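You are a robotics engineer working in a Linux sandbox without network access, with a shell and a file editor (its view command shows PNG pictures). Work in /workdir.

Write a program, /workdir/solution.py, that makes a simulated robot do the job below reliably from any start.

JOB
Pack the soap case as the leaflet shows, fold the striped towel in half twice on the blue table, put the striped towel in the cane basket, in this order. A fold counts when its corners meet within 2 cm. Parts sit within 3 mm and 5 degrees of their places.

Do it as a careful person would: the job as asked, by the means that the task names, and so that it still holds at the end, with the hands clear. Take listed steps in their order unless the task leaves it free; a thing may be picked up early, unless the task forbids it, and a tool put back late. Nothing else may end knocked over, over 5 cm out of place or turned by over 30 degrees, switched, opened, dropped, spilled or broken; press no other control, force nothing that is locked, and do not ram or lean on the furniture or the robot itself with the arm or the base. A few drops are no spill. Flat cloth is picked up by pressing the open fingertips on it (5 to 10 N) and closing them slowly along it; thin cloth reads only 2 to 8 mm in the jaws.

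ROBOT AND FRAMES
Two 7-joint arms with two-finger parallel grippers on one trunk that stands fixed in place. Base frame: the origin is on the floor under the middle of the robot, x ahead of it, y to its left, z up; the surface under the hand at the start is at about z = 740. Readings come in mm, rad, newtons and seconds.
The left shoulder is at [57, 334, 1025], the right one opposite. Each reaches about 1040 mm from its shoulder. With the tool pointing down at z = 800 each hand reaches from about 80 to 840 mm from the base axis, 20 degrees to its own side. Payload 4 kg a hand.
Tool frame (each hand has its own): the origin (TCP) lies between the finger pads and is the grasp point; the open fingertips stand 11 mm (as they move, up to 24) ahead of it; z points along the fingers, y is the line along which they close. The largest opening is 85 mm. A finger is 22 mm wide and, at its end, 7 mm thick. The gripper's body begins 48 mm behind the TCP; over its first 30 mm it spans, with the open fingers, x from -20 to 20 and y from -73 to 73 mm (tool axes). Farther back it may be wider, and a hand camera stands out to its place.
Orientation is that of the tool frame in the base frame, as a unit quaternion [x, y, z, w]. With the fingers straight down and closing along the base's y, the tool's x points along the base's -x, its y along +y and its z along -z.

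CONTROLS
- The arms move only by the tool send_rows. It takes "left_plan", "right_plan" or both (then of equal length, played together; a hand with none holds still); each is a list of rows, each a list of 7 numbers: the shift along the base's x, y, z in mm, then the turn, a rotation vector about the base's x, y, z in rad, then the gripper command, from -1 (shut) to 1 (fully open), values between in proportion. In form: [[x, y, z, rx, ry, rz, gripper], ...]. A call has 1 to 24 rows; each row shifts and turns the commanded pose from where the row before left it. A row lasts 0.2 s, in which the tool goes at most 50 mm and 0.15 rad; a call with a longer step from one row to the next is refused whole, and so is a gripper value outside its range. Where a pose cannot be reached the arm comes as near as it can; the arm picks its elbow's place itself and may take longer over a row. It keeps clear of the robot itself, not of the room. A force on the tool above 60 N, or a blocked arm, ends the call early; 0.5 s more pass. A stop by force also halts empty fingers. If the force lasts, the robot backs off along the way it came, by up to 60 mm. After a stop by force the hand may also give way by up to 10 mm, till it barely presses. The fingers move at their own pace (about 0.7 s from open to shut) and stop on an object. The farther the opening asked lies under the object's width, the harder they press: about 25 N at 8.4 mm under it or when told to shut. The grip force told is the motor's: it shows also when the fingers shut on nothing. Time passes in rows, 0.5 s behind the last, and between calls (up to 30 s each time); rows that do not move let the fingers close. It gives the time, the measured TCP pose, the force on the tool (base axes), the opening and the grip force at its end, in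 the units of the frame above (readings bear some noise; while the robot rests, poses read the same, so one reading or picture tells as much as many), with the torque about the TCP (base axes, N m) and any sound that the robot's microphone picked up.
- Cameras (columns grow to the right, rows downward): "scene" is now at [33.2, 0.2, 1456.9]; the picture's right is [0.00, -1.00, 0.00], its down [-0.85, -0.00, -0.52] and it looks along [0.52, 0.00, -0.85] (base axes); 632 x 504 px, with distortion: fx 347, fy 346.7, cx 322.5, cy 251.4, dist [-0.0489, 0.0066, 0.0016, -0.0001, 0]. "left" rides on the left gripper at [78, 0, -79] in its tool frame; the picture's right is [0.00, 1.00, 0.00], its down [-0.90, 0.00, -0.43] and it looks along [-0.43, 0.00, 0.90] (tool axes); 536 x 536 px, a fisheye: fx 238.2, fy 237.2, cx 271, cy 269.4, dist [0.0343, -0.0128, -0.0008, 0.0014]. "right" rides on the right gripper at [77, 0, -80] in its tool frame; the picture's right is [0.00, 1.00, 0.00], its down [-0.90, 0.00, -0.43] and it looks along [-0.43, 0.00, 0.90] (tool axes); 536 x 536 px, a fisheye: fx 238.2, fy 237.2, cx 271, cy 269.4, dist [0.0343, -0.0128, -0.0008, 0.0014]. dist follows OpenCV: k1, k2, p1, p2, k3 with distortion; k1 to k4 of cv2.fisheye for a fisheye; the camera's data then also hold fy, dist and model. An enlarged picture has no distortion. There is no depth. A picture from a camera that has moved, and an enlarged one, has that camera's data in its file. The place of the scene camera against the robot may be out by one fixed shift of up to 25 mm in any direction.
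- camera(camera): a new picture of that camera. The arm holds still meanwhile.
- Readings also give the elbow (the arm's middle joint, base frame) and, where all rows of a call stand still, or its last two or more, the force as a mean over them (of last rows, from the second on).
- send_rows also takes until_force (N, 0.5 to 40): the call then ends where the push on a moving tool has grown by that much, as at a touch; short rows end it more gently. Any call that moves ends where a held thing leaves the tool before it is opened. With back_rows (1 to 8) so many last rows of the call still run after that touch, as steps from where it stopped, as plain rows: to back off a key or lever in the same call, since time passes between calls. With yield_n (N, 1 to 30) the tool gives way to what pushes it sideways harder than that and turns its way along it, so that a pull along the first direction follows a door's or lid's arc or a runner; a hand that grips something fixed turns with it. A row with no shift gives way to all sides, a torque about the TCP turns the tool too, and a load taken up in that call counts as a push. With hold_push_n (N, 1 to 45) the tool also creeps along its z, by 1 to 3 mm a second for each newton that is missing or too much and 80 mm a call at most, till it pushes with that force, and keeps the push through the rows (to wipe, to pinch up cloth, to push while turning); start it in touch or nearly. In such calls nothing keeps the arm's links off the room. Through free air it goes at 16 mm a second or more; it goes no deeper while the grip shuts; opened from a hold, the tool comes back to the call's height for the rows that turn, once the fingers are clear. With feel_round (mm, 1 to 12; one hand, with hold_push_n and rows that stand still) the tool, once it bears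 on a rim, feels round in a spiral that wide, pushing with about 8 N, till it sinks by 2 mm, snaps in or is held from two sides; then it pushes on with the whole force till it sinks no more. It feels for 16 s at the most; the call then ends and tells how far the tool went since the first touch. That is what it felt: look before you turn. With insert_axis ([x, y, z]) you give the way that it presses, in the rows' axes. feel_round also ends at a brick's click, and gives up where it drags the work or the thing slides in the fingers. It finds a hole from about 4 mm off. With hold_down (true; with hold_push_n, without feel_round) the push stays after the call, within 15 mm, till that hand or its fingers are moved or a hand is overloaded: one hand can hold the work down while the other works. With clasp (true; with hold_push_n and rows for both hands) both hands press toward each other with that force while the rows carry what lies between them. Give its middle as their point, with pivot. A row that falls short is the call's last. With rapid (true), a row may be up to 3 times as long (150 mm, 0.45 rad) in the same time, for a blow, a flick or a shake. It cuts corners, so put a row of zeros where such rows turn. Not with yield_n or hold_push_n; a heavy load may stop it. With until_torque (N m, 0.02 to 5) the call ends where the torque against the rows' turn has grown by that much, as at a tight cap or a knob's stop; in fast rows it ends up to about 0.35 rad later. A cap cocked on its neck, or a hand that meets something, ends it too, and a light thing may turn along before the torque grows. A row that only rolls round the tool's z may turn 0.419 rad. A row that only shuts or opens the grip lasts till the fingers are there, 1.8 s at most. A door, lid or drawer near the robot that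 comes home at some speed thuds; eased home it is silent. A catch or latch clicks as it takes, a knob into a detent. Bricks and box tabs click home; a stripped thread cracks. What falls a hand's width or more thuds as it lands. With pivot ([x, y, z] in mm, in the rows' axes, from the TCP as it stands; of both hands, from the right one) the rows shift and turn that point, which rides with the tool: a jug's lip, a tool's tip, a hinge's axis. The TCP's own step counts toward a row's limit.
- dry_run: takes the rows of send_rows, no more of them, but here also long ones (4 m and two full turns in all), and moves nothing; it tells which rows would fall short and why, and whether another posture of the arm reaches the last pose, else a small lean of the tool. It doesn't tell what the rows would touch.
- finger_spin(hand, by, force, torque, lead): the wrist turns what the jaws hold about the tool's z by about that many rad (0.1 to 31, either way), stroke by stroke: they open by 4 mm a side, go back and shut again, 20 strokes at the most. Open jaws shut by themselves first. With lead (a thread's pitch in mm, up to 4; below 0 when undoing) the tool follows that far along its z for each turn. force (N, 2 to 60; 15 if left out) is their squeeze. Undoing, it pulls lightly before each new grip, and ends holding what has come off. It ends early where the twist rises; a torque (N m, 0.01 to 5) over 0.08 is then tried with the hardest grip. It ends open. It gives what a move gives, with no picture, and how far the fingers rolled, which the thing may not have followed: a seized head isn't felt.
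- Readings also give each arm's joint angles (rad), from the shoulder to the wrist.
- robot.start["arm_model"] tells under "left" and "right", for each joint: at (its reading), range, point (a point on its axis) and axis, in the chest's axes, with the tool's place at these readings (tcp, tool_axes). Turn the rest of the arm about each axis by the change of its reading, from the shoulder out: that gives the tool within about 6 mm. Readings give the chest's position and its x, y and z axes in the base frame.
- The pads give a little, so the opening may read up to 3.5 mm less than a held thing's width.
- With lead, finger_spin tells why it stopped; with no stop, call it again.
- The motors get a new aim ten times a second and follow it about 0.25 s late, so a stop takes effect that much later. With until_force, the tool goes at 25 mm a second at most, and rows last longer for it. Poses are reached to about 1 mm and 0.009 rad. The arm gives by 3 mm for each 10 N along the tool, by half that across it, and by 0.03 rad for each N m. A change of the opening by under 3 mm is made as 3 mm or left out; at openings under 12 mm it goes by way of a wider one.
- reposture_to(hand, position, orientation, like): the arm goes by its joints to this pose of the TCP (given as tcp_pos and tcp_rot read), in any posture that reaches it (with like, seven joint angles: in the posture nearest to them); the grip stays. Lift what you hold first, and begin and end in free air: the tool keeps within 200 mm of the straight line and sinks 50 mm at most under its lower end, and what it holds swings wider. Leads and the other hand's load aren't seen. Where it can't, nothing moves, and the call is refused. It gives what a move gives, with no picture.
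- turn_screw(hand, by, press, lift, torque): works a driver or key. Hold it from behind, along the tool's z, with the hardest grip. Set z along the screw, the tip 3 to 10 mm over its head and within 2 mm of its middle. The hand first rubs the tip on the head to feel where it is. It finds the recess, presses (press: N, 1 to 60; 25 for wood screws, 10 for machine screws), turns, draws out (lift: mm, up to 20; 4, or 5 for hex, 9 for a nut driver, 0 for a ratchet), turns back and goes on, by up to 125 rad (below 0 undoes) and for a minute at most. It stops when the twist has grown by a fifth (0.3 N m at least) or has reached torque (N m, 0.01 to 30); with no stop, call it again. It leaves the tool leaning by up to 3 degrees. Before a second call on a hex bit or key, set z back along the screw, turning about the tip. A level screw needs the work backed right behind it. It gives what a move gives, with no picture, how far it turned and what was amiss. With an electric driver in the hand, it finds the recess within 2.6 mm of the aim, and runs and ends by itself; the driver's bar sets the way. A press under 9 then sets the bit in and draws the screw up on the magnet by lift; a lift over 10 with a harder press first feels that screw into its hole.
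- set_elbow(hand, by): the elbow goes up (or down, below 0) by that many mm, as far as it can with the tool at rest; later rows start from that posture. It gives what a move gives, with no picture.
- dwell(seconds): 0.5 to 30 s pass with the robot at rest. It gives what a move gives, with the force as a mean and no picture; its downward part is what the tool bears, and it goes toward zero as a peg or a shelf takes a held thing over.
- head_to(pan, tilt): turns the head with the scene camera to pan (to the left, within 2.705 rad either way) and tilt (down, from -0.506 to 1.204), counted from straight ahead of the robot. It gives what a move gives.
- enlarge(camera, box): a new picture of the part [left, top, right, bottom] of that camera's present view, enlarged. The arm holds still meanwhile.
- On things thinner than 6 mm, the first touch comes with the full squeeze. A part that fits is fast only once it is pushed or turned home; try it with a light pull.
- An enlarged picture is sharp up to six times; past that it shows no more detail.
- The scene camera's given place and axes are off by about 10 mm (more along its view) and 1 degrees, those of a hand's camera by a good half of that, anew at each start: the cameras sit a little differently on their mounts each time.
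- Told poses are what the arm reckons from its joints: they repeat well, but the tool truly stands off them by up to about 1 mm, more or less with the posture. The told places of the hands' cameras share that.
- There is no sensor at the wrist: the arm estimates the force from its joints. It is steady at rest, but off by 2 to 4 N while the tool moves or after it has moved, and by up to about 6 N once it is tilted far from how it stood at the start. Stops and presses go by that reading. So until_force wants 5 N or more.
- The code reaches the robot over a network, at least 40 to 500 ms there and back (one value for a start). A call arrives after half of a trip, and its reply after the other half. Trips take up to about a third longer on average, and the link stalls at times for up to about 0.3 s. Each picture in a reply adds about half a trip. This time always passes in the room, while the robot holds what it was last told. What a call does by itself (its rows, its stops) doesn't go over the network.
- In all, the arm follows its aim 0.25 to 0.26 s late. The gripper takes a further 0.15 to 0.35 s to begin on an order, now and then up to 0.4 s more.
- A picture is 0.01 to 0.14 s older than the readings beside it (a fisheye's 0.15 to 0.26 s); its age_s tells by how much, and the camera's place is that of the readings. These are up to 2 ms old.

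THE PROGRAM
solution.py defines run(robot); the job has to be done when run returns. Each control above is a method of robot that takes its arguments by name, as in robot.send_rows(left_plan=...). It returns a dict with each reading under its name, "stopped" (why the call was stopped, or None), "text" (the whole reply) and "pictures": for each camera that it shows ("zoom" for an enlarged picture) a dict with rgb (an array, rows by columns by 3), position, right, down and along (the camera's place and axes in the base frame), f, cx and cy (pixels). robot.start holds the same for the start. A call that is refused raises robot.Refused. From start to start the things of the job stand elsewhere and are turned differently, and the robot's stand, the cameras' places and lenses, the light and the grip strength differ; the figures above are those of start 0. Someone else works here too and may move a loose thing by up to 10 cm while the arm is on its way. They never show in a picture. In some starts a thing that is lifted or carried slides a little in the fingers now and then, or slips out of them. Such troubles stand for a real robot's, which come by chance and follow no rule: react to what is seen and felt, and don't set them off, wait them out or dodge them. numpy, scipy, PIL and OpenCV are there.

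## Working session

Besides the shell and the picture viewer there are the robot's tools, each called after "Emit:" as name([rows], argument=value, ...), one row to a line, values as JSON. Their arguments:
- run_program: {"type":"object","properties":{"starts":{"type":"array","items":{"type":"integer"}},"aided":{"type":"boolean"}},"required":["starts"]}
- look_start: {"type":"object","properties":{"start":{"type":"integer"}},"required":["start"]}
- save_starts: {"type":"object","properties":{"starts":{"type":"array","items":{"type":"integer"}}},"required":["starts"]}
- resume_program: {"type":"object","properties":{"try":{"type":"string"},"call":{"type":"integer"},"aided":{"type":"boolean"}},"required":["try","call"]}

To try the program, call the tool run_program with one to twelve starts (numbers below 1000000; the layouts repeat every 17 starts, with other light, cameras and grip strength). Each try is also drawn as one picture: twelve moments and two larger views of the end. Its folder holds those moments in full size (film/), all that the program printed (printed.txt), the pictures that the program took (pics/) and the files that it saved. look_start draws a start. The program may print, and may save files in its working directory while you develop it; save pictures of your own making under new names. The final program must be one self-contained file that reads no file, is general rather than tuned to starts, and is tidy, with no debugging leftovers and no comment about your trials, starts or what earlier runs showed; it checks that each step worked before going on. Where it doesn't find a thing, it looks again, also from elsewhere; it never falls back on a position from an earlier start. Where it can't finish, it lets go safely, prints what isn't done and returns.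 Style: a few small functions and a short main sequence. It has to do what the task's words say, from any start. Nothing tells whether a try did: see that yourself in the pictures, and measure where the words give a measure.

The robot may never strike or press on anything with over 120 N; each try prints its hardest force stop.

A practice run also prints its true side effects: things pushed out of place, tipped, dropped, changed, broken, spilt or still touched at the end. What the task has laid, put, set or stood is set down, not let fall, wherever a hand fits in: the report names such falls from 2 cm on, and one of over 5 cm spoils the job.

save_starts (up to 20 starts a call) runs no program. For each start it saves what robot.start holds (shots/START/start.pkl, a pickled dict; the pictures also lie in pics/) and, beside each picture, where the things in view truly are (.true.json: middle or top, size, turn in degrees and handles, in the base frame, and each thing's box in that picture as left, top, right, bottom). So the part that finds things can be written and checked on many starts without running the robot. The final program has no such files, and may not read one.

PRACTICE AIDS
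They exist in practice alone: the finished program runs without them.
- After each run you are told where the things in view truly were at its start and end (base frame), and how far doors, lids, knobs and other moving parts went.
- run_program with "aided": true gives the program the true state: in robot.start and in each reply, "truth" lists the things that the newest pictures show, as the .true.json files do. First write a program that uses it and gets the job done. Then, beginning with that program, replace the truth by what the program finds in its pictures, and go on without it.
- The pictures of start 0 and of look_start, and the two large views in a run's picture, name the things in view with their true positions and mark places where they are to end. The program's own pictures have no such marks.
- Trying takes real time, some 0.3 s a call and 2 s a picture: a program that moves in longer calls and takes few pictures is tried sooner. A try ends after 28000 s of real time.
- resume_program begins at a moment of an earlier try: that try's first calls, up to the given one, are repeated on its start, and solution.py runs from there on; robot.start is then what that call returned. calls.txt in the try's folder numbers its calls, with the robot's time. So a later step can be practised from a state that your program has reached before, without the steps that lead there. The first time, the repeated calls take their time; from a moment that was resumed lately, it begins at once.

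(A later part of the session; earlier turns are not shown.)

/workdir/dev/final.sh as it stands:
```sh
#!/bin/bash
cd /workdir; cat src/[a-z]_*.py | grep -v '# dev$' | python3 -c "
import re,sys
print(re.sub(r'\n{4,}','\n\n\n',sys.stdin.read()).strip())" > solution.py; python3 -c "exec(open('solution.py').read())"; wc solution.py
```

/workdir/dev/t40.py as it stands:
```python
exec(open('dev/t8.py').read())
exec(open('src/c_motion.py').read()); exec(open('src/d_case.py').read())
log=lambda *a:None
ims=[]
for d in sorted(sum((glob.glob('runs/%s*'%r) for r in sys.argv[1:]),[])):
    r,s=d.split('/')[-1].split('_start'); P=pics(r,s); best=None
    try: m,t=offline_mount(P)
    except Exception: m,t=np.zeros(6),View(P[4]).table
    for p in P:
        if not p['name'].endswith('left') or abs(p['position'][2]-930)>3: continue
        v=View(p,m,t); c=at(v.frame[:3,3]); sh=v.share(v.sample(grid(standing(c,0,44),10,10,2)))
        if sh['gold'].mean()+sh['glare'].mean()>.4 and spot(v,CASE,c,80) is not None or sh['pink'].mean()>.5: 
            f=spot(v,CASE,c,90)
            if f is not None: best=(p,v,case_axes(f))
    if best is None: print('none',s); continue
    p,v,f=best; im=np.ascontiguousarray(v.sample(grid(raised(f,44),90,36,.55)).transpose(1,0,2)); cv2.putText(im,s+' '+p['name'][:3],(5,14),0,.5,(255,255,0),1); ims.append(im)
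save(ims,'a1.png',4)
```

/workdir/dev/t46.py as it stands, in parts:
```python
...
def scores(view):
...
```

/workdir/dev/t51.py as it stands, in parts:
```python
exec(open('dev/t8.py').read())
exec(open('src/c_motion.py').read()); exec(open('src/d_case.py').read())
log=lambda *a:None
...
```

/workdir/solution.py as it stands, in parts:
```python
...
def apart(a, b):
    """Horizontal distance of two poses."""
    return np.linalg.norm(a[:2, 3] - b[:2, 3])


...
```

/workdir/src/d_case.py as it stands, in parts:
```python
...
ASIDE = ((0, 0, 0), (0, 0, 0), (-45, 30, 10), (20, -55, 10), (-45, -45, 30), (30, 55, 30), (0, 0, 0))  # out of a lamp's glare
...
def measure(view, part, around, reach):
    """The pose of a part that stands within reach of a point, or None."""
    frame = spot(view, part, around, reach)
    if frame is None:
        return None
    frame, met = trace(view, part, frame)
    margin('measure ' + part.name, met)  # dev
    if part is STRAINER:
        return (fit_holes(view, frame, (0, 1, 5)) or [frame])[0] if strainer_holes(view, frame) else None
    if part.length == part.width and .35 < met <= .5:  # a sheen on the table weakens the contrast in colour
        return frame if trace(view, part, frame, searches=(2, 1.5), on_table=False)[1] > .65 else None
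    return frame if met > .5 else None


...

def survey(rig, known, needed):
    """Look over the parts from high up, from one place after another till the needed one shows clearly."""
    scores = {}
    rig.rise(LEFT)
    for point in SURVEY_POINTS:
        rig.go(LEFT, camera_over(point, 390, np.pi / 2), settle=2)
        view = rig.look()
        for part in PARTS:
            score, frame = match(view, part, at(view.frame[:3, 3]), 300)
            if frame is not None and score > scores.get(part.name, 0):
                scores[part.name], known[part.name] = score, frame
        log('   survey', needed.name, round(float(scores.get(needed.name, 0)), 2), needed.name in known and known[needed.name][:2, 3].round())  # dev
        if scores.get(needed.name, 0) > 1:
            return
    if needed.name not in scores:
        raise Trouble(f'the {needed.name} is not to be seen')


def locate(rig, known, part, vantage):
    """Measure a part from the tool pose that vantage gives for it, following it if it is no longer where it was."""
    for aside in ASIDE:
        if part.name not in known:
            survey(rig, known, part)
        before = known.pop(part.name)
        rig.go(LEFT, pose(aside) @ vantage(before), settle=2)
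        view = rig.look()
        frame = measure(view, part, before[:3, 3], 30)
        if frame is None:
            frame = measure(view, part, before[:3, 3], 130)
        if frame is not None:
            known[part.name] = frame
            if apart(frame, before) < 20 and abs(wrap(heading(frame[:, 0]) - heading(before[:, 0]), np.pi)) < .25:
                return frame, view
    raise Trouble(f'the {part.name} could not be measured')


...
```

Emit:
run_program(starts=[5980,5981,5982,5983,5984,5985], aided=true)

```text
start 5980: the program ran to its end; ended at 394 s after 229 calls; force stops 0; side effects: none; picture: runs/090_start5980/film.png
truly, at the start (base frame, mm): copper soap case middle [553.0, 304.0, 756.0], turned -85.0 degrees; soap strainer middle [430.0, 349.0, 761.0], turned -88.0 degrees; laurel soap middle [608.0, 453.0, 757.0], turned 169.0 degrees; rose soap middle [679.0, 470.0, 757.0], turned -117.0 degrees; pumice stone middle [594.0, 539.0, 757.0], turned -21.0 degrees; henna pot middle [511.0, 464.0, 757.0], turned 57.0 degrees; copper case lid middle [670.0, 315.0, 769.0], turned -90.0 degrees; striped towel middle [594.0, -16.0, 741.0], its own corners [[430.0, 176.0, 741.0], [473.0, -223.0, 741.0], [749.0, -203.0, 741.0], [706.0, 195.0, 741.0]], 100% lying open; blue table top [700.0, 30.0, 740.0], turned -90.0 degrees; hamam basket top [562.0, -390.0, 745.0], turned -71.0 degrees; cane basket middle [562.0, -390.0, 760.0], turned -71.0 degrees; leaflet middle [885.0, 197.0, 873.0], turned -82.0 degrees
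truly, at the end (base frame, mm): copper soap case middle [556.0, 301.0, 756.0], turned -85.0 degrees; soap strainer middle [556.0, 301.0, 765.0], turned -85.0 degrees; laurel soap middle [551.0, 363.0, 767.0], turned 95.0 degrees; henna pot middle [562.0, 239.0, 767.0], turned 132.0 degrees; copper case lid middle [557.0, 301.0, 791.0], turned -85.0 degrees; striped towel middle [594.0, -16.0, 741.0], its own corners [[430.0, 176.0, 741.0], [473.0, -223.0, 741.0], [749.0, -203.0, 741.0], [706.0, 195.0, 741.0]], 100% lying open; hamam basket top [562.0, -390.0, 745.0], turned -71.0 degrees; cane basket middle [562.0, -390.0, 760.0], turned -71.0 degrees; leaflet middle [885.0, 197.0, 873.0], turned -82.0 degrees

start 5981: the program ran to its end; ended at 387 s after 222 calls; force stops 0; side effects: none; picture: runs/090_start5981/film.png
truly, at the start (base frame, mm): copper soap case middle [592.0, 254.0, 756.0], turned -84.0 degrees; soap strainer middle [454.0, 246.0, 761.0], turned -87.0 degrees; laurel soap middle [557.0, 419.0, 757.0], turned 50.0 degrees; rose soap middle [572.0, 507.0, 757.0], turned -144.0 degrees; pumice stone middle [659.0, 467.0, 757.0], turned 88.0 degrees; henna pot middle [437.0, 391.0, 757.0], turned 78.0 degrees; copper case lid middle [754.0, 284.0, 769.0], turned -83.0 degrees; striped towel middle [599.0, -44.0, 741.0], its own corners [[452.0, 162.0, 741.0], [460.0, -239.0, 741.0], [737.0, -244.0, 741.0], [729.0, 157.0, 741.0]], 100% lying open; blue table top [750.0, -20.0, 740.0], turned -90.0 degrees; hamam basket top [732.0, -414.0, 745.0], turned -101.0 degrees; leaflet middle [945.0, 206.0, 873.0], turned -91.0 degrees
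truly, at the end (base frame, mm): copper soap case middle [595.0, 252.0, 756.0], turned -84.0 degrees; soap strainer middle [595.0, 251.0, 765.0], turned -84.0 degrees; laurel soap middle [589.0, 312.0, 767.0], turned 96.0 degrees; copper case lid middle [595.0, 251.0, 791.0], turned -84.0 degrees; striped towel middle [599.0, -44.0, 741.0], its own corners [[452.0, 162.0, 741.0], [460.0, -239.0, 741.0], [737.0, -244.0, 741.0], [729.0, 157.0, 741.0]], 100% lying open; blue table top [750.0, -20.0, 740.0], turned -90.0 degrees; hamam basket top [732.0, -414.0, 745.0], turned -101.0 degrees; leaflet middle [945.0, 206.0, 873.0], turned -91.0 degrees; cane basket middle [732.0, -414.0, 760.0], turned -101.0 degrees

start 5982: the program ran to its end; ended at 446 s after 217 calls; force stops 0; side effects: none; picture: runs/090_start5982/film.png
truly, at the start (base frame, mm): copper soap case middle [604.0, 310.0, 756.0], turned -89.0 degrees; soap strainer middle [493.0, 261.0, 761.0], turned -92.0 degrees; laurel soap middle [717.0, 522.0, 757.0], turned 150.0 degrees; rose soap middle [498.0, 386.0, 757.0], turned -113.0 degrees; pumice stone middle [774.0, 414.0, 757.0], turned 88.0 degrees; henna pot middle [572.0, 513.0, 757.0], turned -79.0 degrees; copper case lid middle [748.0, 261.0, 769.0], turned -89.0 degrees; striped towel middle [652.0, -54.0, 741.0], its own corners [[501.0, 149.0, 741.0], [517.0, -252.0, 741.0], [794.0, -251.0, 741.0], [778.0, 149.0, 741.0]], 100% lying open; blue table top [750.0, -20.0, 740.0], turned -90.0 degrees; hamam basket top [651.0, -405.0, 745.0], turned -101.0 degrees
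truly, at the end (base frame, mm): copper soap case middle [607.0, 307.0, 756.0], turned -88.0 degrees; soap strainer middle [607.0, 307.0, 765.0], turned -88.0 degrees; rose soap middle [607.0, 330.0, 767.0], turned -88.0 degrees; copper case lid middle [607.0, 306.0, 791.0], turned -88.0 degrees; striped towel middle [652.0, -54.0, 741.0], its own corners [[501.0, 149.0, 741.0], [517.0, -252.0, 741.0], [794.0, -251.0, 741.0], [778.0, 149.0, 741.0]], 100% lying open; blue table top [750.0, -20.0, 740.0], turned -90.0 degrees; hamam basket top [651.0, -405.0, 745.0], turned -101.0 degrees; cane basket middle [651.0, -405.0, 760.0], turned -101.0 degrees; leaflet middle [971.0, 283.0, 873.0], turned -93.0 degrees

start 5983: the program ran to its end; ended at 435 s after 232 calls; force stops 0; side effects: none; picture: runs/090_start5983/film.png
truly, at the start (base frame, mm): copper soap case middle [591.0, 302.0, 756.0], turned -89.0 degrees; soap strainer middle [437.0, 235.0, 761.0], turned 119.0 degrees; laurel soap middle [458.0, 396.0, 757.0], turned 101.0 degrees; rose soap middle [537.0, 437.0, 757.0], turned 122.0 degrees; pumice stone middle [455.0, 482.0, 757.0], turned 86.0 degrees; henna pot middle [618.0, 509.0, 757.0], turned -173.0 degrees; copper case lid middle [708.0, 363.0, 769.0], turned -80.0 degrees; striped towel middle [586.0, -70.0, 741.0], its own corners [[445.0, 139.0, 741.0], [443.0, -262.0, 741.0], [720.0, -274.0, 741.0], [722.0, 127.0, 741.0]], 100% lying open; blue table top [700.0, -20.0, 740.0], turned -90.0 degrees; hamam basket top [576.0, -428.0, 745.0], turned -91.0 degrees
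truly, at the end (base frame, mm): copper soap case middle [594.0, 299.0, 756.0], turned -89.0 degrees; soap strainer middle [594.0, 299.0, 765.0], turned -89.0 degrees; rose soap middle [593.0, 320.0, 767.0], turned 90.0 degrees; pumice stone middle [595.0, 274.0, 767.0], turned 140.0 degrees; copper case lid middle [595.0, 299.0, 791.0], turned -89.0 degrees; striped towel middle [586.0, -70.0, 741.0], its own corners [[445.0, 139.0, 741.0], [443.0, -262.0, 741.0], [720.0, -274.0, 741.0], [722.0, 127.0, 741.0]], 100% lying open; blue table top [700.0, -20.0, 740.0], turned -90.0 degrees; hamam basket top [576.0, -428.0, 745.0], turned -91.0 degrees; cane basket middle [576.0, -428.0, 760.0], turned -91.0 degrees; leaflet middle [920.0, 176.0, 873.0], turned -94.0 degrees
Trying again: the lid does not go over the rim.

start 5984: the program ran to its end; ended at 356 s after 204 calls; force stops 0; side effects: none; picture: runs/090_start5984/film.png
truly, at the start (base frame, mm): copper soap case middle [551.0, 253.0, 756.0], turned -86.0 degrees; soap strainer middle [434.0, 226.0, 761.0], turned -87.0 degrees; laurel soap middle [609.0, 495.0, 757.0], turned 88.0 degrees; rose soap middle [688.0, 474.0, 757.0], turned 161.0 degrees; pumice stone middle [716.0, 380.0, 757.0], turned -65.0 degrees; henna pot middle [366.0, 207.0, 757.0], turned 81.0 degrees; copper case lid middle [733.0, 247.0, 769.0], turned -90.0 degrees; striped towel middle [547.0, -65.0, 741.0], its own corners [[410.0, 145.0, 748.0], [401.0, -255.0, 741.0], [678.0, -271.0, 741.0], [686.0, 130.0, 741.0]], 100% lying open; blue table top [700.0, -20.0, 740.0], turned -90.0 degrees; hamam basket top [604.0, -418.0, 745.0], turned -89.0 degrees; leaflet middle [904.0, 197.0, 873.0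], turned -87.0 degrees
truly, at the end (base frame, mm): copper soap case middle [555.0, 249.0, 756.0], turned -86.0 degrees; soap strainer middle [555.0, 249.0, 765.0], turned -86.0 degrees; copper case lid middle [555.0, 248.0, 791.0], turned -86.0 degrees; striped towel middle [547.0, -65.0, 741.0], its own corners [[409.0, 146.0, 741.0], [401.0, -255.0, 741.0], [678.0, -271.0, 741.0], [686.0, 130.0, 741.0]], 100% lying open; blue table top [700.0, -20.0, 740.0], turned -90.0 degrees; hamam basket top [604.0, -418.0, 745.0], turned -89.0 degrees; cane basket middle [604.0, -418.0, 760.0], turned -89.0 degrees; leaflet middle [904.0, 197.0, 873.0], turned -87.0 degrees

start 5985: the program ran to its end; ended at 379 s after 210 calls; force stops 0; side effects: none; picture: runs/090_start5985/film.png
truly, at the start (base frame, mm): copper soap case middle [564.0, 272.0, 756.0], turned -94.0 degrees; soap strainer middle [435.0, 306.0, 761.0], turned -103.0 degrees; laurel soap middle [773.0, 286.0, 757.0], turned 14.0 degrees; rose soap middle [566.0, 430.0, 757.0], turned -101.0 degrees; pumice stone middle [734.0, 439.0, 757.0], turned 49.0 degrees; henna pot middle [675.0, 502.0, 757.0], turned -1.0 degrees; copper case lid middle [678.0, 273.0, 769.0], turned -85.0 degrees; striped towel middle [596.0, -67.0, 741.0], its own corners [[427.0, 121.0, 741.0], [480.0, -277.0, 741.0], [756.0, -250.0, 741.0], [703.0, 147.0, 741.0]], 100% lying open; blue table top [700.0, -20.0, 740.0], turned -90.0 degrees; hamam basket top [542.0, -418.0, 745.0], turned -85.0 degrees; leaflet middle [914.0, 294.0, 873.0], turned -92.0 degrees
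truly, at the end (base frame, mm): copper soap case middle [566.0, 268.0, 756.0], turned -94.0 degrees; soap strainer middle [566.0, 268.0, 765.0], turned -94.0 degrees; rose soap middle [567.0, 291.0, 767.0], turned -93.0 degrees; copper case lid middle [567.0, 268.0, 791.0], turned -94.0 degrees; striped towel middle [596.0, -67.0, 741.0], its own corners [[427.0, 121.0, 741.0], [480.0, -277.0, 741.0], [756.0, -250.0, 741.0], [703.0, 147.0, 741.0]], 100% lying open; blue table top [700.0, -20.0, 740.0], turned -90.0 degrees; hamam basket top [542.0, -418.0, 745.0], turned -85.0 degrees; cane basket middle [542.0, -418.0, 760.0], turned -85.0 degrees; leaflet middle [914.0, 294.0, 873.0], turned -92.0 degrees
```

```bash
cd /workdir && cp dev/final_085.py solution.py; for d in runs/090_*; do echo == $d; grep -h "SETUP\|TROUBLE\|setup\|DONE\|Trouble\|survey" $d/log.txt | cut -c1-90 | sed 's/   survey [a-z ]*/s /; s/SETUP //' | tr '\n' '|'; echo; done
```

```text
== runs/090_start5980
s 1.29 [440. 349.]|s 1.23 [556. 305.]|strainer [399. 461.] [  5.  85. 196.] 62.3|laurel soap [509. 600.] [141.   5. 378.] 106.6|s 1.09 [515. 585.]|rose soap [536. 606.] [161.   5. 392.] 158.1|pumice stone [455. 605.] [ 85.   5. 390.] 203.9|s 0.93 [458. 167.]|s 0.93 [458. 167.]|s 0.93 [458. 167.]|s 0.93 [458. 167.]|s 0.97 [459. 605.]|henna pot [592. 610.] [227.   5. 400.] 291.5|s 0.81 [594. 586.]|s 0.96 [594. 609.]|s 0.96 [594. 609.]|s 0.96 [594. 609.]|s 1.16 [594. 610.]|lid [725. 278.] [318. 259.   5.] 364.8|ALL DONE|
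== runs/090_start5981
s 1.17 [456. 250.]|s 1.15 [592. 255.]|strainer [440. 246.] [  6. 253.  17.] 54.5|laurel soap [480. 554.] [ 54.   5. 370.] 98.7|s 1.03 [483. 541.]|rose soap [514. 548.] [ 93.   5. 358.] 154.3|pumice stone [714. 555.] [294.   5. 373.] 207.1|s 0.82 [710. 546.]|s 0.95 [713. 554.]|s 0.95 [713. 554.]|s 0.95 [713. 554.]|s 1.09 [714. 556.]|henna pot [420. 397.] [  5. 168. 220.] 298.4|lid [733. 246.] [274. 239.   5.] 355.2|ALL DONE|
== runs/090_start5982
s 1.29 [491. 265.]|s 1.28 [604. 310.]|strainer [478. 224.] [ 34. 271.   5.] 72.4|laurel soap [672. 547.] [247.   5. 367.] 127.9|rose soap [433. 242.] [  5. 314.  69.] 181.7|pumice stone [794. 554.] [374.   6. 385.] 237.3|s 0.94 [523. 142.]|s 0.94 [523. 142.]|s 0.94 [523. 142.]|s 0.94 [529. 144.]|s 1.07 [790. 556.]|henna pot [423. 380.] [  8. 185. 216.] 346.4|s 1.02 [424. 380.]|lid [748. 226.] [305. 265.   5.] 409.2|ALL DONE|
== runs/090_start5983
s 1.26 [440. 243.]|s 1.31 [592. 303.]|strainer [441. 216.] [  7. 290.  12.] 70.8|laurel soap [386. 284.] [  5. 270. 117.] 123.0|rose soap [530. 554.] [151.   5. 394.] 168.1|pumice stone [487. 555.] [117.   5. 396.] 222.8|s 0.82 [492. 544.]|s 0.97 [490. 551.]|s 0.97 [490. 551.]|s 0.97 [490. 551.]|s 1.06 [491. 555.]|henna pot [490. 560.] [125.   5. 406.] 306.1|lid [721. 483.] [323.   5. 269.] 355.6|s 1.16 [723. 479.]|TROUBLE the lid does not go over the rim|ALL DONE|
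== runs/090_start5984
s 1.16 [440. 223.]|s 1.12 [553. 254.]|strainer [388. 359.] [  5. 141. 148.] 64.4|s 1.05 [390. 360.]|laurel soap [546. 549.] [166.   5. 378.] 121.2|s 1.04 [550. 538.]|rose soap [753. 546.] [375.   5. 369.] 173.9|pumice stone [712. 530.] [342.  30. 364.] 219.6|s 0.94 [717. 531.]|s 1.21 [713. 531.]|henna pot [415. 166.] [ 50. 399.   5.] 279.8|lid [707. 227.] [306. 262.   6.] 326.0|ALL DONE|
== runs/090_start5985
s 1.29 [440. 312.]|s 1.17 [566. 273.]|strainer [439. 236.] [ 51. 275.   6.] 63.4|laurel soap [768. 262.] [401. 294.  89.] 115.2|rose soap [549. 548.] [170.   5. 373.] 166.1|s 1.04 [549. 533.]|pumice stone [764. 555.] [394.   5. 388.] 220.4|s 0.86 [757. 543.]|s 0.93 [760. 551.]|s 0.93 [760. 551.]|s 0.93 [760. 551.]|s 1.05 [765. 555.]|henna pot [743. 560.] [378.   5. 398.] 301.8|lid [680. 229.] [276. 257.   5.] 347.8|ALL DONE|
```

```bash
cd /workdir && python3 - <<'E'
def rep(a,b):
    global s
    assert s.count(a)==1,(a,s.count(a)); s=s.replace(a,b)
p='src/d_case.py'; s=open(p).read()
rep('''def survey(rig, known, needed):
    """Look over the parts from high up, from one place after another till the needed one shows clearly."""
''','''def survey(rig, known, needed, in_vain=()):
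    """Look over the parts from high up, from one place after another till the needed one shows clearly.

    Places that have been looked at in vain count for a little less."""
''')
rep('''            if frame is not None and score > scores.get(part.name, 0):
                scores[part.name], known[part.name] = score, frame
''','''            if frame is not None:
                score -= .04 * sum(apart(frame, place) < 40 for place in in_vain)
                if score > scores.get(part.name, 0):
                    scores[part.name], known[part.name] = score, frame
''')
rep('''    for aside in ASIDE:
        if part.name not in known:
            survey(rig, known, part)
''','''    in_vain = []
    for aside in ASIDE:
        if part.name not in known:
            survey(rig, known, part, in_vain)
''')
rep('''        if frame is not None:
            known[part.name] = frame
            if apart(frame, before) < 20''','''        if frame is None:
            in_vain.append(before)
        else:
            known[part.name] = frame
            if apart(frame, before) < 20''')
open(p,'w').write(s)
E
dev/final.sh; cp solution.py dev/final_091.py; rm -rf dev/src_091; cp -r src dev/src_091; awk 'length>130' solution.py
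```

```text
 1447  9283 69061 solution.py
```

Emit:
run_program(starts=[6100,6101,6102,6103,6104,6105,6106,6107,6108,6109,6110,6111])

```text
start 6100: the program ran to its end; ended at 400 s after 192 calls; force stops 0; side effects: none; picture: runs/091_start6100/film.png
truly, at the start (base frame, mm): copper soap case middle [592.0, 254.0, 756.0], turned -84.0 degrees; soap strainer middle [454.0, 245.0, 761.0], turned -87.0 degrees; laurel soap middle [557.0, 419.0, 757.0], turned 50.0 degrees; rose soap middle [572.0, 507.0, 757.0], turned -144.0 degrees; pumice stone middle [659.0, 466.0, 757.0], turned 87.0 degrees; henna pot middle [437.0, 390.0, 757.0], turned 78.0 degrees; copper case lid middle [754.0, 284.0, 769.0], turned -83.0 degrees; striped towel middle [599.0, -44.0, 741.0], its own corners [[452.0, 162.0, 741.0], [460.0, -239.0, 741.0], [737.0, -244.0, 741.0], [729.0, 157.0, 741.0]], 100% lying open; blue table top [750.0, -20.0, 740.0], turned -90.0 degrees; hamam basket top [732.0, -415.0, 745.0], turned -101.0 degrees
truly, at the end (base frame, mm): copper soap case middle [596.0, 251.0, 756.0], turned -85.0 degrees; soap strainer middle [596.0, 251.0, 765.0], turned -84.0 degrees; laurel soap middle [591.0, 312.0, 767.0], turned 95.0 degrees; copper case lid middle [597.0, 250.0, 791.0], turned -85.0 degrees; striped towel middle [735.0, -412.0, 750.0], its own corners [[649.0, -328.0, 746.0], [653.0, -341.0, 751.0], [649.0, -334.0, 749.0], [649.0, -339.0, 748.0]], 27% lying open; blue table top [750.0, -20.0, 740.0], turned -90.0 degrees; hamam basket top [732.0, -415.0, 745.0], turned -101.0 degrees; cane basket middle [732.0, -415.0, 760.0], turned -101.0 degrees
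The job is done.

start 6101: the program ran to its end; ended at 432 s after 220 calls; force stops 0; side effects: none; picture: runs/091_start6101/film.png
truly, at the start (base frame, mm): copper soap case middle [604.0, 310.0, 756.0], turned -89.0 degrees; soap strainer middle [493.0, 261.0, 761.0], turned -92.0 degrees; laurel soap middle [717.0, 522.0, 757.0], turned 150.0 degrees; rose soap middle [498.0, 386.0, 757.0], turned -113.0 degrees; pumice stone middle [774.0, 414.0, 757.0], turned 88.0 degrees; henna pot middle [572.0, 513.0, 757.0], turned -79.0 degrees; copper case lid middle [748.0, 261.0, 769.0], turned -89.0 degrees; striped towel middle [652.0, -54.0, 741.0], its own corners [[501.0, 149.0, 741.0], [517.0, -252.0, 741.0], [794.0, -251.0, 741.0], [778.0, 149.0, 741.0]], 100% lying open; blue table top [750.0, -20.0, 740.0], turned -90.0 degrees; hamam basket top [651.0, -405.0, 745.0], turned -101.0 degrees
truly, at the end (base frame, mm): copper soap case middle [608.0, 306.0, 756.0], turned -89.0 degrees; laurel soap middle [608.0, 369.0, 767.0], turned 91.0 degrees; copper case lid middle [609.0, 306.0, 791.0], turned -89.0 degrees; striped towel middle [655.0, -399.0, 751.0], its own corners [[564.0, -323.0, 746.0], [573.0, -327.0, 751.0], [572.0, -317.0, 749.0], [565.0, -331.0, 748.0]], 26% lying open; blue table top [750.0, -20.0, 740.0], turned -90.0 degrees; hamam basket top [651.0, -405.0, 745.0], turned -101.0 degrees; cane basket middle [651.0, -405.0, 760.0], turned -101.0 degrees
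Trying again: the laurel soap is not in the jaws.
The job is done.

start 6102: the program ran to its end; ended at 336 s after 176 calls; force stops 0; side effects: none; picture: runs/091_start6102/film.png
truly, at the start (base frame, mm): copper soap case middle [591.0, 302.0, 756.0], turned -89.0 degrees; soap strainer middle [437.0, 235.0, 761.0], turned 119.0 degrees; laurel soap middle [458.0, 397.0, 757.0], turned 101.0 degrees; rose soap middle [537.0, 437.0, 757.0], turned 123.0 degrees; pumice stone middle [455.0, 482.0, 757.0], turned 86.0 degrees; henna pot middle [618.0, 509.0, 757.0], turned -173.0 degrees; copper case lid middle [708.0, 364.0, 769.0], turned -80.0 degrees; striped towel middle [587.0, -70.0, 741.0], its own corners [[445.0, 140.0, 741.0], [443.0, -262.0, 741.0], [720.0, -273.0, 741.0], [722.0, 127.0, 741.0]], 100% lying open; blue table top [700.0, -20.0, 740.0], turned -90.0 degrees; hamam basket top [577.0, -427.0, 745.0], turned -91.0 degrees
truly, at the end (base frame, mm): copper soap case middle [593.0, 299.0, 756.0], turned -89.0 degrees; soap strainer middle [594.0, 299.0, 765.0], turned 91.0 degrees; rose soap middle [594.0, 322.0, 767.0], turned 91.0 degrees; pumice stone middle [595.0, 275.0, 767.0], turned 74.0 degrees; henna pot middle [596.0, 235.0, 767.0], turned 175.0 degrees; copper case lid middle [594.0, 298.0, 791.0], turned -89.0 degrees; striped towel middle [576.0, -405.0, 749.0], its own corners [[476.0, -340.0, 746.0], [483.0, -348.0, 751.0], [479.0, -340.0, 749.0], [479.0, -344.0, 748.0]], 27% lying open; blue table top [700.0, -20.0, 740.0], turned -90.0 degrees; hamam basket top [577.0, -427.0, 745.0], turned -91.0 degrees; cane basket middle [577.0, -427.0, 760.0], turned -91.0 degrees
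The job is done.

start 6103: the program ran to its end; ended at 329 s after 188 calls; force stops 0; side effects: none; picture: runs/091_start6103/film.png
truly, at the start (base frame, mm): copper soap case middle [551.0, 253.0, 756.0], turned -86.0 degrees; soap strainer middle [434.0, 226.0, 761.0], turned -87.0 degrees; laurel soap middle [609.0, 496.0, 757.0], turned 88.0 degrees; rose soap middle [688.0, 474.0, 757.0], turned 161.0 degrees; pumice stone middle [716.0, 380.0, 757.0], turned -65.0 degrees; henna pot middle [366.0, 207.0, 757.0], turned 81.0 degrees; copper case lid middle [733.0, 247.0, 769.0], turned -90.0 degrees; striped towel middle [547.0, -65.0, 741.0], its own corners [[410.0, 145.0, 748.0], [401.0, -255.0, 741.0], [678.0, -270.0, 741.0], [686.0, 131.0, 741.0]], 100% lying open; blue table top [700.0, -20.0, 740.0], turned -90.0 degrees; hamam basket top [604.0, -418.0, 745.0], turned -89.0 degrees
truly, at the end (base frame, mm): copper soap case middle [555.0, 250.0, 756.0], turned -86.0 degrees; soap strainer middle [556.0, 250.0, 765.0], turned -86.0 degrees; copper case lid middle [556.0, 250.0, 791.0], turned -86.0 degrees; striped towel middle [607.0, -417.0, 751.0], its own corners [[509.0, -344.0, 746.0], [516.0, -358.0, 751.0], [513.0, -351.0, 750.0], [510.0, -356.0, 748.0]], 25% lying open; blue table top [700.0, -20.0, 740.0], turned -90.0 degrees; hamam basket top [604.0, -418.0, 745.0], turned -89.0 degrees; cane basket middle [604.0, -418.0, 760.0], turned -89.0 degrees
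The job is done.

start 6104: the program ran to its end; ended at 429 s after 238 calls; force stops 0; side effects: none; picture: runs/091_start6104/film.png
truly, at the start (base frame, mm): copper soap case middle [564.0, 272.0, 756.0], turned -94.0 degrees; soap strainer middle [435.0, 306.0, 761.0], turned -103.0 degrees; laurel soap middle [773.0, 286.0, 757.0], turned 14.0 degrees; rose soap middle [566.0, 430.0, 757.0], turned -101.0 degrees; pumice stone middle [734.0, 439.0, 757.0], turned 49.0 degrees; henna pot middle [675.0, 502.0, 757.0], turned -1.0 degrees; copper case lid middle [678.0, 273.0, 769.0], turned -85.0 degrees; striped towel middle [596.0, -67.0, 741.0], its own corners [[427.0, 121.0, 741.0], [480.0, -277.0, 741.0], [756.0, -250.0, 741.0], [703.0, 147.0, 741.0]], 100% lying open; blue table top [700.0, -20.0, 740.0], turned -90.0 degrees; hamam basket top [542.0, -418.0, 745.0], turned -85.0 degrees
truly, at the end (base frame, mm): copper soap case middle [568.0, 268.0, 756.0], turned -93.0 degrees; laurel soap middle [571.0, 330.0, 767.0], turned -93.0 degrees; copper case lid middle [568.0, 268.0, 791.0], turned -94.0 degrees; striped towel middle [544.0, -400.0, 750.0], its own corners [[437.0, -346.0, 746.0], [445.0, -355.0, 751.0], [442.0, -345.0, 748.0], [440.0, -353.0, 748.0]], 27% lying open; blue table top [700.0, -20.0, 740.0], turned -90.0 degrees; hamam basket top [542.0, -418.0, 745.0], turned -85.0 degrees; cane basket middle [542.0, -418.0, 760.0], turned -85.0 degrees
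Trying again: the laurel soap has slipped out.
Trying again: the lid has slipped out.
The job is done.

start 6105: the program ran to its end; ended at 362 s after 206 calls; force stops 0; side effects: none; picture: runs/091_start6105/film.png
truly, at the start (base frame, mm): copper soap case middle [592.0, 217.0, 756.0], turned -88.0 degrees; soap strainer middle [460.0, 210.0, 761.0], turned -83.0 degrees; laurel soap middle [662.0, 382.0, 757.0], turned -109.0 degrees; rose soap middle [531.0, 424.0, 757.0], turned -54.0 degrees; pumice stone middle [444.0, 364.0, 757.0], turned 18.0 degrees; henna pot middle [701.0, 439.0, 757.0], turned 90.0 degrees; copper case lid middle [752.0, 269.0, 769.0], turned -87.0 degrees; striped towel middle [599.0, -119.0, 741.0], its own corners [[448.0, 84.0, 741.0], [464.0, -317.0, 741.0], [742.0, -316.0, 741.0], [725.0, 84.0, 741.0]], 100% lying open; blue table top [750.0, -70.0, 740.0], turned -90.0 degrees; hamam basket top [655.0, -466.0, 745.0], turned -82.0 degrees
truly, at the end (base frame, mm): copper soap case middle [595.0, 214.0, 756.0], turned -88.0 degrees; soap strainer middle [596.0, 214.0, 765.0], turned -88.0 degrees; laurel soap middle [593.0, 275.0, 767.0], turned -88.0 degrees; rose soap middle [596.0, 235.0, 767.0], turned -88.0 degrees; pumice stone middle [597.0, 189.0, 767.0], turned 7.0 degrees; henna pot middle [598.0, 150.0, 767.0], turned 59.0 degrees; copper case lid middle [596.0, 214.0, 791.0], turned -88.0 degrees; striped towel middle [676.0, -463.0, 749.0], its own corners [[571.0, -407.0, 746.0], [579.0, -412.0, 751.0], [574.0, -405.0, 748.0], [574.0, -412.0, 748.0]], 27% lying open; blue table top [750.0, -70.0, 740.0], turned -90.0 degrees; hamam basket top [655.0, -466.0, 745.0], turned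 -82.0 degrees; cane basket middle [655.0, -466.0, 760.0], turned -82.0 degrees
The job is done.

start 6106: the program ran to its end; ended at 373 s after 188 calls; force stops 0; side effects: none; picture: runs/091_start6106/film.png
truly, at the start (base frame, mm): copper soap case middle [598.0, 331.0, 756.0], turned -93.0 degrees; soap strainer middle [463.0, 303.0, 761.0], turned 115.0 degrees; laurel soap middle [531.0, 466.0, 757.0], turned -72.0 degrees; rose soap middle [513.0, 555.0, 757.0], turned -40.0 degrees; pumice stone middle [610.0, 552.0, 757.0], turned 90.0 degrees; henna pot middle [443.0, 484.0, 757.0], turned 111.0 degrees; copper case lid middle [746.0, 337.0, 769.0], turned -100.0 degrees; striped towel middle [653.0, -6.0, 741.0], its own corners [[502.0, 197.0, 741.0], [518.0, -204.0, 741.0], [796.0, -203.0, 741.0], [779.0, 198.0, 741.0]], 100% lying open; blue table top [750.0, 30.0, 740.0], turned -90.0 degrees; hamam basket top [573.0, -345.0, 745.0], turned -84.0 degrees
truly, at the end (base frame, mm): copper soap case middle [602.0, 334.0, 756.0], turned -94.0 degrees; soap strainer middle [602.0, 334.0, 765.0], turned 87.0 degrees; laurel soap middle [606.0, 396.0, 767.0], turned -94.0 degrees; copper case lid middle [602.0, 335.0, 791.0], turned -94.0 degrees; striped towel middle [575.0, -339.0, 751.0], its own corners [[470.0, -280.0, 746.0], [477.0, -290.0, 750.0], [471.0, -291.0, 748.0], [474.0, -289.0, 748.0]], 27% lying open; blue table top [750.0, 30.0, 740.0], turned -90.0 degrees; hamam basket top [573.0, -345.0, 745.0], turned -84.0 degrees; cane basket middle [573.0, -345.0, 760.0], turned -84.0 degrees
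The job is done.

start 6107: the program ran to its end; ended at 429 s after 198 calls; force stops 0; side effects: none; picture: runs/091_start6107/film.png
truly, at the start (base frame, mm): copper soap case middle [605.0, 451.0, 756.0], turned -171.0 degrees; soap strainer middle [535.0, 155.0, 761.0], turned 7.0 degrees; laurel soap middle [531.0, 298.0, 757.0], turned -133.0 degrees; rose soap middle [756.0, 440.0, 757.0], turned 121.0 degrees; pumice stone middle [809.0, 344.0, 757.0], turned -121.0 degrees; henna pot middle [732.0, 341.0, 757.0], turned 23.0 degrees; copper case lid middle [719.0, 194.0, 769.0], turned 88.0 degrees; striped towel middle [620.0, -111.0, 741.0], its own corners [[466.0, 89.0, 741.0], [488.0, -311.0, 741.0], [765.0, -306.0, 741.0], [743.0, 94.0, 741.0]], 100% lying open; blue table top [750.0, -70.0, 740.0], turned -90.0 degrees; hamam basket top [683.0, -461.0, 745.0], turned -87.0 degrees; cane basket middle [683.0, -461.0, 760.0], turned -87.0 degrees
truly, at the end (base frame, mm): copper soap case middle [609.0, 455.0, 756.0], turned -171.0 degrees; soap strainer middle [610.0, 455.0, 765.0], turned 9.0 degrees; laurel soap middle [672.0, 464.0, 767.0], turned 8.0 degrees; rose soap middle [630.0, 458.0, 767.0], turned -172.0 degrees; henna pot middle [547.0, 445.0, 767.0], turned 155.0 degrees; copper case lid middle [609.0, 456.0, 791.0], turned -171.0 degrees; striped towel middle [687.0, -450.0, 750.0], its own corners [[584.0, -391.0, 746.0], [592.0, -396.0, 751.0], [590.0, -388.0, 749.0], [586.0, -399.0, 748.0]], 27% lying open; blue table top [750.0, -70.0, 740.0], turned -90.0 degrees; hamam basket top [683.0, -461.0, 745.0], turned -87.0 degrees; cane basket middle [683.0, -461.0, 760.0], turned -87.0 degrees
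The job is done.

start 6108: the program ran to its end; ended at 360 s after 191 calls; force stops 0; side effects: none; picture: runs/091_start6108/film.png
truly, at the start (base frame, mm): copper soap case middle [550.0, 194.0, 756.0], turned 87.0 degrees; soap strainer middle [416.0, 240.0, 761.0], turned -97.0 degrees; laurel soap middle [443.0, 425.0, 757.0], turned -107.0 degrees; rose soap middle [628.0, 340.0, 757.0], turned -164.0 degrees; pumice stone middle [716.0, 350.0, 757.0], turned -43.0 degrees; henna pot middle [512.0, 373.0, 757.0], turned 172.0 degrees; copper case lid middle [685.0, 169.0, 769.0], turned -70.0 degrees; striped towel middle [536.0, -146.0, 741.0], its own corners [[374.0, 48.0, 741.0], [412.0, -351.0, 741.0], [689.0, -335.0, 741.0], [649.0, 63.0, 741.0]], 100% lying open; blue table top [700.0, -120.0, 740.0], turned -90.0 degrees; hamam basket top [624.0, -521.0, 745.0], turned -67.0 degrees
truly, at the end (base frame, mm): copper soap case middle [553.0, 189.0, 756.0], turned 87.0 degrees; soap strainer middle [554.0, 189.0, 765.0], turned -93.0 degrees; laurel soap middle [557.0, 250.0, 767.0], turned -93.0 degrees; rose soap middle [555.0, 211.0, 767.0], turned -93.0 degrees; pumice stone middle [552.0, 165.0, 767.0], turned -14.0 degrees; henna pot middle [549.0, 125.0, 767.0], turned 162.0 degrees; copper case lid middle [554.0, 189.0, 791.0], turned -93.0 degrees; striped towel middle [622.0, -513.0, 750.0], its own corners [[503.0, -493.0, 746.0], [513.0, -499.0, 750.0], [509.0, -495.0, 748.0], [510.0, -503.0, 748.0]], 27% lying open; blue table top [700.0, -120.0, 740.0], turned -90.0 degrees; hamam basket top [624.0, -521.0, 745.0], turned -67.0 degrees; cane basket middle [624.0, -521.0, 760.0], turned -67.0 degrees
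The job is done.

start 6109: the program ran to its end; ended at 356 s after 182 calls; force stops 0; side effects: none; picture: runs/091_start6109/film.png
truly, at the start (base frame, mm): copper soap case middle [564.0, 241.0, 756.0], turned -85.0 degrees; soap strainer middle [410.0, 264.0, 761.0], turned -81.0 degrees; laurel soap middle [720.0, 509.0, 757.0], turned 87.0 degrees; rose soap middle [678.0, 423.0, 757.0], turned 146.0 degrees; pumice stone middle [522.0, 394.0, 757.0], turned 14.0 degrees; henna pot middle [439.0, 457.0, 757.0], turned 161.0 degrees; copper case lid middle [727.0, 264.0, 769.0], turned -77.0 degrees; striped towel middle [563.0, -69.0, 741.0], its own corners [[407.0, 130.0, 741.0], [433.0, -270.0, 741.0], [710.0, -263.0, 741.0], [685.0, 137.0, 741.0]], 100% lying open; blue table top [700.0, -20.0, 740.0], turned -90.0 degrees; hamam basket top [618.0, -430.0, 745.0], turned -64.0 degrees; cane basket middle [618.0, -430.0, 760.0], turned -64.0 degrees
truly, at the end (base frame, mm): copper soap case middle [569.0, 238.0, 756.0], turned -85.0 degrees; soap strainer middle [569.0, 238.0, 765.0], turned -84.0 degrees; rose soap middle [566.0, 259.0, 767.0], turned 95.0 degrees; pumice stone middle [571.0, 214.0, 767.0], turned 6.0 degrees; henna pot middle [574.0, 175.0, 767.0], turned 152.0 degrees; copper case lid middle [569.0, 238.0, 791.0], turned -85.0 degrees; striped towel middle [625.0, -426.0, 751.0], its own corners [[505.0, -404.0, 746.0], [517.0, -408.0, 750.0], [512.0, -407.0, 748.0], [512.0, -412.0, 748.0]], 26% lying open; blue table top [700.0, -20.0, 740.0], turned -90.0 degrees; hamam basket top [618.0, -430.0, 745.0], turned -64.0 degrees; cane basket middle [618.0, -430.0, 760.0], turned -64.0 degrees
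The job is done.

start 6110: the program ran to its end; ended at 402 s after 186 calls; force stops 0; side effects: none; picture: runs/091_start6110/film.png
truly, at the start (base frame, mm): copper soap case middle [597.0, 360.0, 756.0], turned -86.0 degrees; soap strainer middle [479.0, 360.0, 761.0], turned -109.0 degrees; laurel soap middle [562.0, 544.0, 757.0], turned 179.0 degrees; rose soap middle [734.0, 557.0, 757.0], turned 60.0 degrees; pumice stone middle [445.0, 528.0, 757.0], turned 8.0 degrees; henna pot middle [625.0, 554.0, 757.0], turned -151.0 degrees; copper case lid middle [732.0, 356.0, 769.0], turned -109.0 degrees; striped towel middle [600.0, 1.0, 741.0], its own corners [[441.0, 198.0, 741.0], [473.0, -202.0, 741.0], [750.0, -190.0, 741.0], [718.0, 209.0, 741.0]], 100% lying open; blue table top [750.0, 30.0, 740.0], turned -90.0 degrees; hamam basket top [680.0, -337.0, 745.0], turned -94.0 degrees
truly, at the end (base frame, mm): copper soap case middle [601.0, 357.0, 756.0], turned -86.0 degrees; soap strainer middle [601.0, 357.0, 765.0], turned -86.0 degrees; pumice stone middle [602.0, 332.0, 767.0], turned -2.0 degrees; copper case lid middle [602.0, 357.0, 791.0], turned -86.0 degrees; striped towel middle [684.0, -331.0, 750.0], its own corners [[580.0, -266.0, 746.0], [589.0, -278.0, 751.0], [585.0, -272.0, 749.0], [582.0, -279.0, 748.0]], 27% lying open; blue table top [750.0, 30.0, 740.0], turned -90.0 degrees; hamam basket top [680.0, -337.0, 745.0], turned -94.0 degrees; cane basket middle [680.0, -337.0, 760.0], turned -94.0 degrees
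The job is done.

start 6111: the program ran to its end; ended at 365 s after 208 calls; force stops 0; side effects: none; picture: runs/091_start6111/film.png
truly, at the start (base frame, mm): copper soap case middle [539.0, 154.0, 756.0], turned -87.0 degrees; soap strainer middle [435.0, 165.0, 761.0], turned -97.0 degrees; laurel soap middle [749.0, 412.0, 757.0], turned -21.0 degrees; rose soap middle [604.0, 386.0, 757.0], turned 101.0 degrees; pumice stone middle [540.0, 321.0, 757.0], turned -22.0 degrees; henna pot middle [666.0, 335.0, 757.0], turned 7.0 degrees; copper case lid middle [674.0, 178.0, 769.0], turned -83.0 degrees; striped towel middle [560.0, -150.0, 741.0], its own corners [[393.0, 40.0, 741.0], [441.0, -358.0, 741.0], [718.0, -335.0, 741.0], [669.0, 63.0, 741.0]], 100% lying open; blue table top [700.0, -120.0, 740.0], turned -90.0 degrees; hamam basket top [581.0, -533.0, 745.0], turned -73.0 degrees
truly, at the end (base frame, mm): copper soap case middle [543.0, 151.0, 756.0], turned -87.0 degrees; soap strainer middle [544.0, 151.0, 765.0], turned -87.0 degrees; rose soap middle [543.0, 173.0, 767.0], turned 93.0 degrees; pumice stone middle [546.0, 127.0, 767.0], turned -32.0 degrees; henna pot middle [547.0, 87.0, 767.0], turned -4.0 degrees; copper case lid middle [544.0, 150.0, 791.0], turned -87.0 degrees; striped towel middle [585.0, -522.0, 750.0], its own corners [[469.0, -487.0, 746.0], [481.0, -493.0, 751.0], [474.0, -489.0, 748.0], [474.0, -496.0, 748.0]], 27% lying open; blue table top [700.0, -120.0, 740.0], turned -90.0 degrees; hamam basket top [581.0, -533.0, 745.0], turned -73.0 degrees; cane basket middle [581.0, -533.0, 760.0], turned -73.0 degrees
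The job is done.
```

```bash
cd /workdir && python3 dev/t40.py 091
```

```text
(no output)
```

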